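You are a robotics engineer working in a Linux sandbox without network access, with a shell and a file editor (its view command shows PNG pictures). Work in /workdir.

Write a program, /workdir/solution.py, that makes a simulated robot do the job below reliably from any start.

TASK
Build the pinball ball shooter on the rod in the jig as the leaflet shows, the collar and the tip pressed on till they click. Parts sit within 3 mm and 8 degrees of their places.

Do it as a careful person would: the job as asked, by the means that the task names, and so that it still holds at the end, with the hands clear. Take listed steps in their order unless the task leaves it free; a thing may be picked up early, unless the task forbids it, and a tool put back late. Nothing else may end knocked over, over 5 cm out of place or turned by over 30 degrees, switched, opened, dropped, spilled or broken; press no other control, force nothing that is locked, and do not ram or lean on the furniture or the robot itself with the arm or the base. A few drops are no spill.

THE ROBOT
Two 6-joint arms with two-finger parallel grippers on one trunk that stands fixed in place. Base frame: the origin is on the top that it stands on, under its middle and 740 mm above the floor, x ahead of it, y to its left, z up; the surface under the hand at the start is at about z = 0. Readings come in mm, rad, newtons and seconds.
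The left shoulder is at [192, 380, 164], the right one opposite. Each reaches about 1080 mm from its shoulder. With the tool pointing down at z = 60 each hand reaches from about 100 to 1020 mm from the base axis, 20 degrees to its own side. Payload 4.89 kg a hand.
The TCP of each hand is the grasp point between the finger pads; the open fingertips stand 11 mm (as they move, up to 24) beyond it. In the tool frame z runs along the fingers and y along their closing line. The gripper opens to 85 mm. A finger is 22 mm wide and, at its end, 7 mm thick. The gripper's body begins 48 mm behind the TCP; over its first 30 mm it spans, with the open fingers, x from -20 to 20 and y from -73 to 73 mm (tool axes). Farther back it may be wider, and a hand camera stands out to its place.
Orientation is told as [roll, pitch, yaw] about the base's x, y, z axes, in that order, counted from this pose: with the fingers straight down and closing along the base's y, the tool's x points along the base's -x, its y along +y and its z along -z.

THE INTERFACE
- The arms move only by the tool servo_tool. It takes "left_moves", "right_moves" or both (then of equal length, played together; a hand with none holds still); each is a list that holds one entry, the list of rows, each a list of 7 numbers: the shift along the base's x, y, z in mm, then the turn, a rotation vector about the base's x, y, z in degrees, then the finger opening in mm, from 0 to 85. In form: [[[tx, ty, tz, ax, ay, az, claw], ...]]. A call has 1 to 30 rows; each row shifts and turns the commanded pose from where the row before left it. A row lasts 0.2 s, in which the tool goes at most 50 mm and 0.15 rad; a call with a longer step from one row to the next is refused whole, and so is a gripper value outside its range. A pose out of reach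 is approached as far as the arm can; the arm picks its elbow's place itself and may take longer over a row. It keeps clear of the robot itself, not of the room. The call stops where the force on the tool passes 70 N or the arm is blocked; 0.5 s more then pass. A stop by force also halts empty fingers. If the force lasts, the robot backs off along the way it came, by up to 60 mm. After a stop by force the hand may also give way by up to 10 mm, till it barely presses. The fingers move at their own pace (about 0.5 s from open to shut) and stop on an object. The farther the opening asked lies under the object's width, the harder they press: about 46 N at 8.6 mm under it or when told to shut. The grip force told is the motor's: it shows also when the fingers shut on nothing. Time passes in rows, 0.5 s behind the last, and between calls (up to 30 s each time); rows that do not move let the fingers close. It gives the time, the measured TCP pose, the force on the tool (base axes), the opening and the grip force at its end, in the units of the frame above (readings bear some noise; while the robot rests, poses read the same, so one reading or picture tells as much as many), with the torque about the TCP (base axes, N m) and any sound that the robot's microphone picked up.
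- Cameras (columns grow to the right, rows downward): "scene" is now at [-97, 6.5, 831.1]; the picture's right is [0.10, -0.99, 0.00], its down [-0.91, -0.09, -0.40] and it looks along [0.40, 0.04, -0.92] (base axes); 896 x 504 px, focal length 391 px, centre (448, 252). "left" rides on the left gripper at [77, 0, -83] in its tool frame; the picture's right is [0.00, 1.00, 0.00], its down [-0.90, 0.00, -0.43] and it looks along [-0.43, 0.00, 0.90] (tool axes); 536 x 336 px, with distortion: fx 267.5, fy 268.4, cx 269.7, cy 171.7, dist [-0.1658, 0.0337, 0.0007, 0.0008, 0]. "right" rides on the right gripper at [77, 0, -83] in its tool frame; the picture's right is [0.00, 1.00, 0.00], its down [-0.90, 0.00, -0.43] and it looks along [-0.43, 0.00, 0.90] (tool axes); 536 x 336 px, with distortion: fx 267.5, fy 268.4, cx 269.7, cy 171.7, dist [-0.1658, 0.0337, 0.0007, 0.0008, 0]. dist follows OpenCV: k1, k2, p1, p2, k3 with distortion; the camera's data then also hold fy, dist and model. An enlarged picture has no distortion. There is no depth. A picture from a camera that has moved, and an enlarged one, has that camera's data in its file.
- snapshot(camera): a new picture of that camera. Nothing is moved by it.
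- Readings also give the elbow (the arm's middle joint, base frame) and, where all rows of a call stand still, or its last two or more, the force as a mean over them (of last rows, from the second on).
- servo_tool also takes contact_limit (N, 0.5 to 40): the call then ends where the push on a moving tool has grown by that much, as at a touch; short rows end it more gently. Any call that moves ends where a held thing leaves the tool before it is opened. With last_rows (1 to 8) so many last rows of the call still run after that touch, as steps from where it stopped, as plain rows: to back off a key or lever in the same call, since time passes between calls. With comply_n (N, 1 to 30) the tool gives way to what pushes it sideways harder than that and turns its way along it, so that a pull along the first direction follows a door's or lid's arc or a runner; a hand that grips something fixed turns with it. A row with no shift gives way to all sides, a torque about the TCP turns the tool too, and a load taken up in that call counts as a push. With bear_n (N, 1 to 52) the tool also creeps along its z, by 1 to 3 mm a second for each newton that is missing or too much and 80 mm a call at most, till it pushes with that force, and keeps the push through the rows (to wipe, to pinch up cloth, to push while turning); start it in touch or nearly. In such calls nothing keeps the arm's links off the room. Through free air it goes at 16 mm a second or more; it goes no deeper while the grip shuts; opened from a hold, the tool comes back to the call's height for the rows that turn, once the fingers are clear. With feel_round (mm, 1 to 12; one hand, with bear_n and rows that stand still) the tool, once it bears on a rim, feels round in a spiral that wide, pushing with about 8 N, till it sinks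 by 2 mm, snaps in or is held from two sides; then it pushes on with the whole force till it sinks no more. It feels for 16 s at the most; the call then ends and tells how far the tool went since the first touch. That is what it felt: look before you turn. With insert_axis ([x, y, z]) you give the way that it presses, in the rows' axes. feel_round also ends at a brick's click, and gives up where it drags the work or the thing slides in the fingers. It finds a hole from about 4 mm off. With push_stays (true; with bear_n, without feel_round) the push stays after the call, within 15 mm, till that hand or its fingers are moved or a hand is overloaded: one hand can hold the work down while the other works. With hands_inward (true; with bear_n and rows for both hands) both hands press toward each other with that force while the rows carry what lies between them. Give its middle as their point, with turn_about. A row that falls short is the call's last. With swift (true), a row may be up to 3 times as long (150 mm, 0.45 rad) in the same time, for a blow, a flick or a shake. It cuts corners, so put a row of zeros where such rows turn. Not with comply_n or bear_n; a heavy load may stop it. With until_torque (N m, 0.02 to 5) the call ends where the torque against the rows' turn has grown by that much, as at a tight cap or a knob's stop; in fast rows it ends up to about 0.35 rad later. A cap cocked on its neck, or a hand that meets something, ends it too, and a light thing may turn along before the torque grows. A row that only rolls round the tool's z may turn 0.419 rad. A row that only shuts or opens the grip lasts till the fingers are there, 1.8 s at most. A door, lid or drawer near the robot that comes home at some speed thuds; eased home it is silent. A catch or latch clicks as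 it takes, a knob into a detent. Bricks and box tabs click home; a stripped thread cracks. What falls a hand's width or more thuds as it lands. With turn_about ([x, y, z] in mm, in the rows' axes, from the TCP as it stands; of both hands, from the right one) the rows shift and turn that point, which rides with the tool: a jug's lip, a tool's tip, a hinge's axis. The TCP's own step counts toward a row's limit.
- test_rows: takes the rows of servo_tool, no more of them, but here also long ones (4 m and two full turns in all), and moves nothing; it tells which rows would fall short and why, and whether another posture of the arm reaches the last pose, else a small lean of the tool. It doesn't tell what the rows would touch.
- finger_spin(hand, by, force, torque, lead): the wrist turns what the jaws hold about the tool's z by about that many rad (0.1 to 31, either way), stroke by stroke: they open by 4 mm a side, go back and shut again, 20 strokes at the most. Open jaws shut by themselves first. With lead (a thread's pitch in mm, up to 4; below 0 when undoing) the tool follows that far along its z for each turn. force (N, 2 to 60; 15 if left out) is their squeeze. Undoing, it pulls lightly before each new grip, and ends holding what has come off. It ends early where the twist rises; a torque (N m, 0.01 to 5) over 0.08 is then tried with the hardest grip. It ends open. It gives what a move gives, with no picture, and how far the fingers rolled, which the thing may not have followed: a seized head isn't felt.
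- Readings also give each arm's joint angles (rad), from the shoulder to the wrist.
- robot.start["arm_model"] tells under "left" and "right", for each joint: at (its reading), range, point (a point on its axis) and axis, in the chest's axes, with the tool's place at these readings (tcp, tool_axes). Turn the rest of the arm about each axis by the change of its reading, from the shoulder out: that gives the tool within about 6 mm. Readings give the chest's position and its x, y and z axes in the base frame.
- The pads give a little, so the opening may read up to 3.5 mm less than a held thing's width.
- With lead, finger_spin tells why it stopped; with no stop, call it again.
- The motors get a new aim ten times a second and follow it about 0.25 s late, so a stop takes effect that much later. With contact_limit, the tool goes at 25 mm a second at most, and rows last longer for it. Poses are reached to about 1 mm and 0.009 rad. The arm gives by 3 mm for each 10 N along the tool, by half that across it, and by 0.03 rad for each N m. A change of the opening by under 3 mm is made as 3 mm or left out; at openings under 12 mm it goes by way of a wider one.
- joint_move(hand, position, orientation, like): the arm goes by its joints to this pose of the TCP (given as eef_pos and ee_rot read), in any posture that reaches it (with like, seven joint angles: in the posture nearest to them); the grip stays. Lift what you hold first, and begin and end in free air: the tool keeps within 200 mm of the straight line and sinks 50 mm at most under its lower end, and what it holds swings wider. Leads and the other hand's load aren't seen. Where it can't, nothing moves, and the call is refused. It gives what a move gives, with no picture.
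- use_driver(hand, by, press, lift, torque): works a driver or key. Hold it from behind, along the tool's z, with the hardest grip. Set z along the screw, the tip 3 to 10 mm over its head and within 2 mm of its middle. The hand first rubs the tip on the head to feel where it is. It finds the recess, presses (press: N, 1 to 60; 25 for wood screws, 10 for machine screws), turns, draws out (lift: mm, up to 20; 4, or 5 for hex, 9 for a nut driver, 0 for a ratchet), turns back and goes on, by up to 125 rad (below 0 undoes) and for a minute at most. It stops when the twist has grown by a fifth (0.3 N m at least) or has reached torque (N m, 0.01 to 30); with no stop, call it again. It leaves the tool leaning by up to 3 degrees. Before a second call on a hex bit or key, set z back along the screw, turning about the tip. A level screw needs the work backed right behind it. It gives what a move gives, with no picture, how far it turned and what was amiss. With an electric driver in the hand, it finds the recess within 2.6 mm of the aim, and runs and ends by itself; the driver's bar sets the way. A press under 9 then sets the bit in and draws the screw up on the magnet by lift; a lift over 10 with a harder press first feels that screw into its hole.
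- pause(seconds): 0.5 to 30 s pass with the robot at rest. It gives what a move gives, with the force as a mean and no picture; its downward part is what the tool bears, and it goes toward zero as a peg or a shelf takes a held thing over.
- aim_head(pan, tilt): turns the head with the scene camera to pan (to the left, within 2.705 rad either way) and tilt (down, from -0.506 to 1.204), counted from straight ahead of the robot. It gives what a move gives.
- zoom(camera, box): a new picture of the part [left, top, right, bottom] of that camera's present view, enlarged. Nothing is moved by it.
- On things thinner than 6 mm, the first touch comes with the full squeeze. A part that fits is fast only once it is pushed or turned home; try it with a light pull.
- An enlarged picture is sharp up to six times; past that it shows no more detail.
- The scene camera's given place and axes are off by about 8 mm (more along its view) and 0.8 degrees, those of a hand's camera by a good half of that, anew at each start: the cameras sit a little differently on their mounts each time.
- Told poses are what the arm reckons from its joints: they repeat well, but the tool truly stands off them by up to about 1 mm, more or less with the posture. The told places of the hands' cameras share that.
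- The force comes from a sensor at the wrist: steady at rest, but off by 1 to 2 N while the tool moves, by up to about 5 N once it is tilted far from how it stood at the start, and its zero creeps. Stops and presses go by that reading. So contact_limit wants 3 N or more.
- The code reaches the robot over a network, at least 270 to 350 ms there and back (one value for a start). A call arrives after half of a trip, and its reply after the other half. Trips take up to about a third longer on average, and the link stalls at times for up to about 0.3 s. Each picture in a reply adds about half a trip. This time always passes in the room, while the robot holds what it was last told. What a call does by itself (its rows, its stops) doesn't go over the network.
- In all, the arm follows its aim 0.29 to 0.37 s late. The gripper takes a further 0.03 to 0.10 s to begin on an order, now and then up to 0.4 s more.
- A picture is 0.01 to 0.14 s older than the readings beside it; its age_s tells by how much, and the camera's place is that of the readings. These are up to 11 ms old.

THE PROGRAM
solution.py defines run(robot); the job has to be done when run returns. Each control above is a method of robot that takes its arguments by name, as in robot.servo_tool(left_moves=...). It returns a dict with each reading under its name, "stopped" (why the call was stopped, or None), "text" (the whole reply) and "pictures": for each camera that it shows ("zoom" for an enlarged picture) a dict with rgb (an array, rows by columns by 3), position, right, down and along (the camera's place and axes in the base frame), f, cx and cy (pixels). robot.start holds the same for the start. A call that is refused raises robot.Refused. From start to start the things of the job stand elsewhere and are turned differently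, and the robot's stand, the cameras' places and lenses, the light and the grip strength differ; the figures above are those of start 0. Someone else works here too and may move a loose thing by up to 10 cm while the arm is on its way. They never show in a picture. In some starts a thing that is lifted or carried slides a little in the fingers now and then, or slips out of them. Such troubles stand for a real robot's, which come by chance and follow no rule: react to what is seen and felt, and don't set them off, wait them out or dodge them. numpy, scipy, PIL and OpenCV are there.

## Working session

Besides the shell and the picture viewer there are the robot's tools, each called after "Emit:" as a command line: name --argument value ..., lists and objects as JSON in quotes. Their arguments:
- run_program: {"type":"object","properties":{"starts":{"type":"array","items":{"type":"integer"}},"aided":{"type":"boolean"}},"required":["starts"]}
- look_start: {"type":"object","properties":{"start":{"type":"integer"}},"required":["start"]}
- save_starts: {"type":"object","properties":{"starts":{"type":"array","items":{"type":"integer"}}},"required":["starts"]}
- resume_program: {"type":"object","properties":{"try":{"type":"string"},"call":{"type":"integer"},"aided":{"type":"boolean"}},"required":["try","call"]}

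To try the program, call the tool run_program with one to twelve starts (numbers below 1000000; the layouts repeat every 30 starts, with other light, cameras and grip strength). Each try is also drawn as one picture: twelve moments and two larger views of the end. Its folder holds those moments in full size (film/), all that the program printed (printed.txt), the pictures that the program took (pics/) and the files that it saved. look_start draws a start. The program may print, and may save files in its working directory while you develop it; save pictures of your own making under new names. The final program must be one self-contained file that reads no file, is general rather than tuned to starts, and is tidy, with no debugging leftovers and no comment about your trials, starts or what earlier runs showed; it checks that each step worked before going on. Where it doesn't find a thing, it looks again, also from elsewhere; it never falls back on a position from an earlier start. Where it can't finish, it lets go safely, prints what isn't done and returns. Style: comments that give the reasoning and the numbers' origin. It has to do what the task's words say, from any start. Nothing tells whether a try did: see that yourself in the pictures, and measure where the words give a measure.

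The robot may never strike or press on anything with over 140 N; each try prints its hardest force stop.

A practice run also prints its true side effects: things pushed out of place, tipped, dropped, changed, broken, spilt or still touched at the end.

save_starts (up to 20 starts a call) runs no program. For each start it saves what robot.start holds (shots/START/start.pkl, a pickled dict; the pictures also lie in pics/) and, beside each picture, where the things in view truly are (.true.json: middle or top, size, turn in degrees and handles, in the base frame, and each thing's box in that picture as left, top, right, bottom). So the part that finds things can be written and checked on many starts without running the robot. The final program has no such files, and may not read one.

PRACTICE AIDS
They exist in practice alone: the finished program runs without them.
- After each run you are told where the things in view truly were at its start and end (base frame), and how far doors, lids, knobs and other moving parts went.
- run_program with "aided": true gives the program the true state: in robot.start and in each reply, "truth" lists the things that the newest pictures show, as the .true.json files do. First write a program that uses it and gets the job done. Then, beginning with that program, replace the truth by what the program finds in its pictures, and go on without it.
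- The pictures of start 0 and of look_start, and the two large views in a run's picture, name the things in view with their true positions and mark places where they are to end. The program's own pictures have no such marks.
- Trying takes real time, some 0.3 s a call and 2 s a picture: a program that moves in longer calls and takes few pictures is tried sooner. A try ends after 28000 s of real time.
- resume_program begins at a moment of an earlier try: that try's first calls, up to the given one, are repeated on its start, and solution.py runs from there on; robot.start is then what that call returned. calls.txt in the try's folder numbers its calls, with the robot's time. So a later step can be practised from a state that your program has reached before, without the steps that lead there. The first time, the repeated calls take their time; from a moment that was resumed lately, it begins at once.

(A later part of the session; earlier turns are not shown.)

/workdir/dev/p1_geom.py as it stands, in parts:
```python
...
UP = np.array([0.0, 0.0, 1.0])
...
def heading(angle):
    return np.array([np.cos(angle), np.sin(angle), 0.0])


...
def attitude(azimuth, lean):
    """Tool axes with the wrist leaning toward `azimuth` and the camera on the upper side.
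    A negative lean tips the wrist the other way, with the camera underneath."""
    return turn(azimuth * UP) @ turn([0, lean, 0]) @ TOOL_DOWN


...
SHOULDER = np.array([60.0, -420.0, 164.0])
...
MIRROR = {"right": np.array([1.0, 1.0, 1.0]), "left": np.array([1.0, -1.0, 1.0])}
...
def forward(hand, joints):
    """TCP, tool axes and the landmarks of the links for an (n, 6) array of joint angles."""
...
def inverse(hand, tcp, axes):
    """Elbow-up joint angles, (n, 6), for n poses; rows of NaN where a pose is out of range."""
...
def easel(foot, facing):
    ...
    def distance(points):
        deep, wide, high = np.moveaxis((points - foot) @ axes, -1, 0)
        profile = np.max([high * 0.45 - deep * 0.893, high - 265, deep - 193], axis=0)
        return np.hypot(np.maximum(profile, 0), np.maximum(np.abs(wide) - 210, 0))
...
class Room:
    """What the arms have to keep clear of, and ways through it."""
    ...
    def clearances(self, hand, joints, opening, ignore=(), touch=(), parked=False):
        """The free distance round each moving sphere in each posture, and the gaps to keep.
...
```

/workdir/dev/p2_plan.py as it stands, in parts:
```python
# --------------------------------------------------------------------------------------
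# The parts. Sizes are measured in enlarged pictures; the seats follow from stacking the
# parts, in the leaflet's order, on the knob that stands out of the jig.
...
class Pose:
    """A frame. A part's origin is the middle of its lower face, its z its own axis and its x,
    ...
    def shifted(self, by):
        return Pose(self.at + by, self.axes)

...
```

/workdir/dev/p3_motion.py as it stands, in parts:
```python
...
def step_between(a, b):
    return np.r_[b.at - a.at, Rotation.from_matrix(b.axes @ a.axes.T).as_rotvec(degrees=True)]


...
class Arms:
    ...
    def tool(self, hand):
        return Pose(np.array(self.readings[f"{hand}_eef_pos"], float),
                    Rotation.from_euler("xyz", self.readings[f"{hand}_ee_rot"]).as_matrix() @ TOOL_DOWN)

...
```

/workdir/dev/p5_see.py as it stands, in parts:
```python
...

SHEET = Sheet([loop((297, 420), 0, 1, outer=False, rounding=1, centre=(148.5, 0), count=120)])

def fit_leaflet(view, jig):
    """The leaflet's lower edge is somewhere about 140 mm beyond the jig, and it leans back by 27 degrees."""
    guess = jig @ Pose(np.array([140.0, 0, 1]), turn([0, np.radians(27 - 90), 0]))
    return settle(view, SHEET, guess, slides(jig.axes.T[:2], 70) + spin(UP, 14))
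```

```bash
cd /workdir && sed -i 's/loop((297, 420), 0, 1, outer=False, rounding=1, centre=(148.5, 0)/loop((305, 420), 0, 1, outer=False, rounding=1, centre=(152.5, 0)/; s/np.radians(27 - 90)/np.radians(30 - 90)/; s/leans back by 27 degrees/leans back by 30 degrees/' dev/p5_see.py && sed -i 's/high \* 0.45 - deep \* 0.893/high * 0.485 - deep * 0.875/' dev/p1_geom.py && cat > dev/e6.py <<'E'

np.set_printoptions(precision=1,suppress=True,linewidth=200)
def run(robot):
    room=Room(); arms=Arms(robot,room); h='right'; T=arms.tool(h); print(T.at)
    r=robot.test_rows(right_moves=[[[0,0,-20.,0,0,0,38],[0,0,-21.,0,0,0,38]]]); print({k:v for k,v in r.items() if k!='pictures'})
    r=robot.test_rows(right_moves=[[[0,0,100.,0,0,0,38],[0,0,-21.,0,0,0,38]]]); print({k:v for k,v in r.items() if k!='pictures'})
    rng=np.random.default_rng(0); k=0; base=SHOULDER*MIRROR['left']*[1,1,0]
    while k<70:
        c=base if k<40 else np.zeros(3)
        p=c+rng.uniform(60,190)*heading(rng.uniform(-2.5,.3) if k<40 else rng.uniform(-2,2))+[0,0,26]; A=attitude(rng.uniform(-3.14,3.14),np.radians(rng.choice([-24,0,24,40])))
        q=inverse(h,p,A); cl=room.clearances(h,q,34,('table',))[0][0]
        if not 2<cl.min()<45: continue
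        k+=1; goal=Pose(p,A)
        f=[forward(h,j) for j in np.linspace(room.joints[h],inverse(h,p+330*UP,A)[0],8)]
        if np.isnan(f[-1][0]).any(): continue
        P=[T,T.shifted(300*UP)]+[Pose(np.array([*x[0][0,:2],356]),x[1][0]) for x in f[1:]]+[goal.shifted(40*UP),goal]
        r=robot.test_rows(right_moves=[[[*map(float,step_between(a,b)),34.] for a,b in zip(P,P[1:])]])
        print(k,'base' if c is base else 'mast',round(cl.min(),1),cl.argmin(),len(P)-1,r['text'].replace('\n',' | ')[:170])
E
cat dev/p1_geom.py dev/p2_plan.py dev/p3_motion.py dev/e6.py > solution.py
```

```text
(no output)
```

Emit:
resume_program --try "011_start2" --call 112

```text
start 2: the program ran to its end; ended at 249 s after 69 calls; force stops 0; side effects: none; picture: runs/012_start2/film.png
truly, at the start (base frame, mm): shooter housing middle [46.0, 87.0, 23.0], turned 79.0 degrees; long shooter spring middle [337.0, 357.0, 44.0], turned -113.0 degrees; brass shooter collar middle [184.0, 326.0, 5.0], turned -157.0 degrees; white shooter tip middle [135.0, 282.0, 8.0], turned 99.0 degrees; ball shooter leaflet middle [366.0, 7.0, 133.0], turned -123.0 degrees; shooter rod middle [166.0, 138.0, 101.0], turned -123.0 degrees; spring peg block middle [317.0, 311.0, 10.0], turned -113.0 degrees
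truly, at the end (base frame, mm): short barrel spring middle [167.0, 138.0, 42.0], turned 82.0 degrees; shooter housing middle [166.0, 138.0, 74.0], turned 58.0 degrees; long shooter spring middle [166.0, 138.0, 130.0], turned -150.0 degrees; brass shooter collar middle [166.0, 138.0, 169.0], turned -135.0 degrees; white shooter tip middle [135.0, 282.0, 8.0], turned 99.0 degrees; shooter rod middle [166.0, 138.0, 101.0], turned -123.0 degrees; spring peg block middle [317.0, 311.0, 10.0], turned -113.0 degrees; ball shooter leaflet middle [366.0, 7.0, 133.0], turned -123.0 degrees; scrap tray middle [454.0, 547.0, 13.0], turned -123.0 degrees
9 (row 2: the arm would meet the other arm; short by 4.0 mm and 0.017 rad; another posture of the arm reaches the la
34 base 7.9 68 10 right hand would fall short: row 3, 4, 5, 6, 7, 8, 9, 10 (row 3: the arm would meet the other arm; short by 7.0 mm and 0.14 rad; another posture of the arm reaches the la
35 base 23.7 49 10 right hand would fall short: row 9, 10 (row 9: the arm would meet the robot's body; short by 29.0 mm and 0.0 rad; another posture of the arm reaches the last pose)
36 base 25.0 20 10 right hand would fall short: row 9, 10 (row 9: the arm would meet the robot's body; short by 26.0 mm and 0.0 rad; no clear posture reaches the last pose from here; it doe
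37 base 13.0 59 10 every row is in reach
38 base 11.2 31 10 right hand would fall short: row 3, 4, 5, 6, 7, 8, 9, 10 (row 3: the arm would meet the other arm; short by 9.0 mm and 0.017 rad; no clear posture reaches the last pose f
39 base 4.0 23 10 right hand would fall short: row 3, 4, 5, 6, 7, 9, 10 (row 3: the arm would meet the other arm; short by 7.0 mm and 0.07 rad; no clear posture reaches the last pose from 
40 base 27.2 59 10 every row is in reach
41 mast 12.4 27 10 every row is in reach
42 mast 27.9 3 10 every row is in reach
43 mast 30.5 32 10 every row is in reach
44 mast 29.7 29 10 every row is in reach
45 mast 35.3 23 10 every row is in reach
46 mast 44.6 68 10 every row is in reach
47 mast 16.5 27 10 every row is in reach
48 mast 25.0 49 10 every row is in reach
49 mast 15.9 2 10 every row is in reach
50 mast 18.3 2 10 every row is in reach
51 mast 6.0 40 10 every row is in reach
52 mast 8.7 23 10 every row is in reach
53 mast 4.4 43 10 every row is in reach
54 mast 30.8 23 10 every row is in reach
55 mast 18.6 49 10 every row is in reach
56 mast 4.0 2 10 right hand would fall short: row 10 (row 10: the arm would meet the robot's body; short by 33.0 mm and 0.0 rad; another posture of the arm reaches the last pose)
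57 mast 21.6 49 10 every row is in reach
58 mast 26.2 31 10 every row is in reach
59 mast 26.3 27 10 every row is in reach
60 mast 15.3 49 10 every row is in reach
61 mast 44.5 19 10 every row is in reach
62 mast 24.1 19 10 every row is in reach
63 mast 7.2 35 10 every row is in reach
64 mast 27.6 24 10 every row is in reach
65 mast 44.0 49 10 every row is in reach
66 mast 30.4 35 10 every row is in reach
67 mast 24.3 42 10 every row is in reach
68 mast 28.3 18 10 every row is in reach
69 mast 6.5 42 10 every row is in reach
70 mast 17.4 22 10 every row is in reach
```

```bash
cd /workdir && head -3 runs/012_start2/printed.txt | cut -c1-900; sed -n 4,44p runs/012_start2/printed.txt | sed 's/right hand would fall short//; s/another posture.*//; s/no clear posture.*//' | cut -c1-130
```

```text
[139.4 283.5  76. ]
{'stopped': None, 'text': "right hand would fall short: row 2 (row 2: the arm would meet the robot's body; short by 5.0 mm and 0.0 rad; no clear posture reaches the last pose from here; it does with the tool turned by [-0.052, 0.262, 0.0] rad about the base axes)", 'right hand would fall short': "row 2 (row 2: the arm would meet the robot's body; short by 5.0 mm and 0.0 rad; no clear posture reaches the last pose from here; it does with the tool turned by [-0.052, 0.262, 0.0] rad about the base axes)"}
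{'stopped': None, 'text': 'every row is in reach', 'every row is in reach': ''}
1 base 34.0 42 10 every row is in reach
2 base 33.1 49 10 every row is in reach
4 base 14.1 42 10 : row 9, 10 (row 9: the arm would meet the other arm; short by 133.0 mm and 0.0 rad; 
5 base 18.6 40 10 : row 9, 10 (row 9: the arm would meet the robot's body; short by 36.0 mm and 0.0 rad; 
6 base 16.8 40 10 : row 10 (row 10: the arm would meet the robot's body; short by 28.0 mm and 0.0 rad; 
7 base 38.5 27 10 : row 5, 6 (row 5: the arm would meet the other arm; short by 4.0 mm and 0.175 rad; 
8 base 37.4 49 10 every row is in reach
10 base 42.8 59 10 every row is in reach
11 base 8.4 42 10 : row 4, 5, 6, 7, 8 (row 4: the arm would meet the other arm; short by 2.0 mm and 0.052 rad; 
12 base 2.8 31 10 : row 9, 10 (row 9: the arm would meet the other arm; short by 56.0 mm and 0.0 rad; 
13 base 34.5 40 10 every row is in reach
15 base 21.0 42 10 : row 9, 10 (row 9: the arm would meet the robot's body; short by 36.0 mm and 0.0 rad; 
16 base 35.6 26 10 every row is in reach
17 base 18.1 45 10 : row 5, 6, 7 (row 5: the arm would meet the other arm; short by 6.0 mm and 0.052 rad; 
18 base 33.3 42 10 : row 9, 10 (row 9: the arm would meet the robot's body; short by 27.0 mm and 0.0 rad; 
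19 base 27.0 49 10 : row 9, 10 (row 9: the arm would meet the robot's body; short by 27.0 mm and 0.0 rad; 
20 base 38.9 42 10 every row is in reach
21 base 36.8 40 10 : row 4, 5, 6, 7 (row 4: the arm would meet the other arm; short by 14.0 mm and 0.175 rad; 
22 base 24.9 19 10 : row 10 (row 10: the arm would meet the robot's body; short by 11.0 mm and 0.0 rad; 
23 base 37.1 40 10 every row is in reach
24 base 23.7 23 10 every row is in reach
25 base 25.1 45 10 every row is in reach
26 base 18.3 58 10 every row is in reach
27 base 4.8 19 10 : row 9, 10 (row 9: the arm would meet the other arm; short by 66.0 mm and 0.0 rad; 
28 base 14.9 17 10 : row 10 (row 10: the arm would meet the robot's body; short by 38.0 mm and 0.0 rad; 
29 base 13.2 45 10 : row 3, 4, 5, 6, 7, 8, 9 (row 3: the arm would meet the other arm; short by 6.0 mm and 0.017 rad; 
30 base 3.8 61 10 : row 3 (row 3: the arm would meet the other arm; short by 13.0 mm and 0.035 rad; 
31 base 33.5 31 10 : row 10 (row 10: the arm would meet the robot's body; short by 11.0 mm and 0.0 rad; 
32 base 35.7 21 10 : row 4, 5, 6, 7 (row 4: the arm would meet the other arm; short by 14.0 mm and 0.14 rad; 
33 base 13.3 67 10 : row 2, 3, 4, 5, 6, 7, 8, 9 (row 2: the arm would meet the other arm; short by 4.0 mm and 0.017 rad; 
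34 base 7.9 68 10 : row 3, 4, 5, 6, 7, 8, 9, 10 (row 3: the arm would meet the other arm; short by 7.0 mm and 0.14 rad; 
35 base 23.7 49 10 : row 9, 10 (row 9: the arm would meet the robot's body; short by 29.0 mm and 0.0 rad; 
36 base 25.0 20 10 : row 9, 10 (row 9: the arm would meet the robot's body; short by 26.0 mm and 0.0 rad; 
37 base 13.0 59 10 every row is in reach
38 base 11.2 31 10 : row 3, 4, 5, 6, 7, 8, 9, 10 (row 3: the arm would meet the other arm; short by 9.0 mm and 0.017 rad; 
39 base 4.0 23 10 : row 3, 4, 5, 6, 7, 9, 10 (row 3: the arm would meet the other arm; short by 7.0 mm and 0.07 rad; 
40 base 27.2 59 10 every row is in reach
41 mast 12.4 27 10 every row is in reach
42 mast 27.9 3 10 every row is in reach
43 mast 30.5 32 10 every row is in reach
44 mast 29.7 29 10 every row is in reach
```

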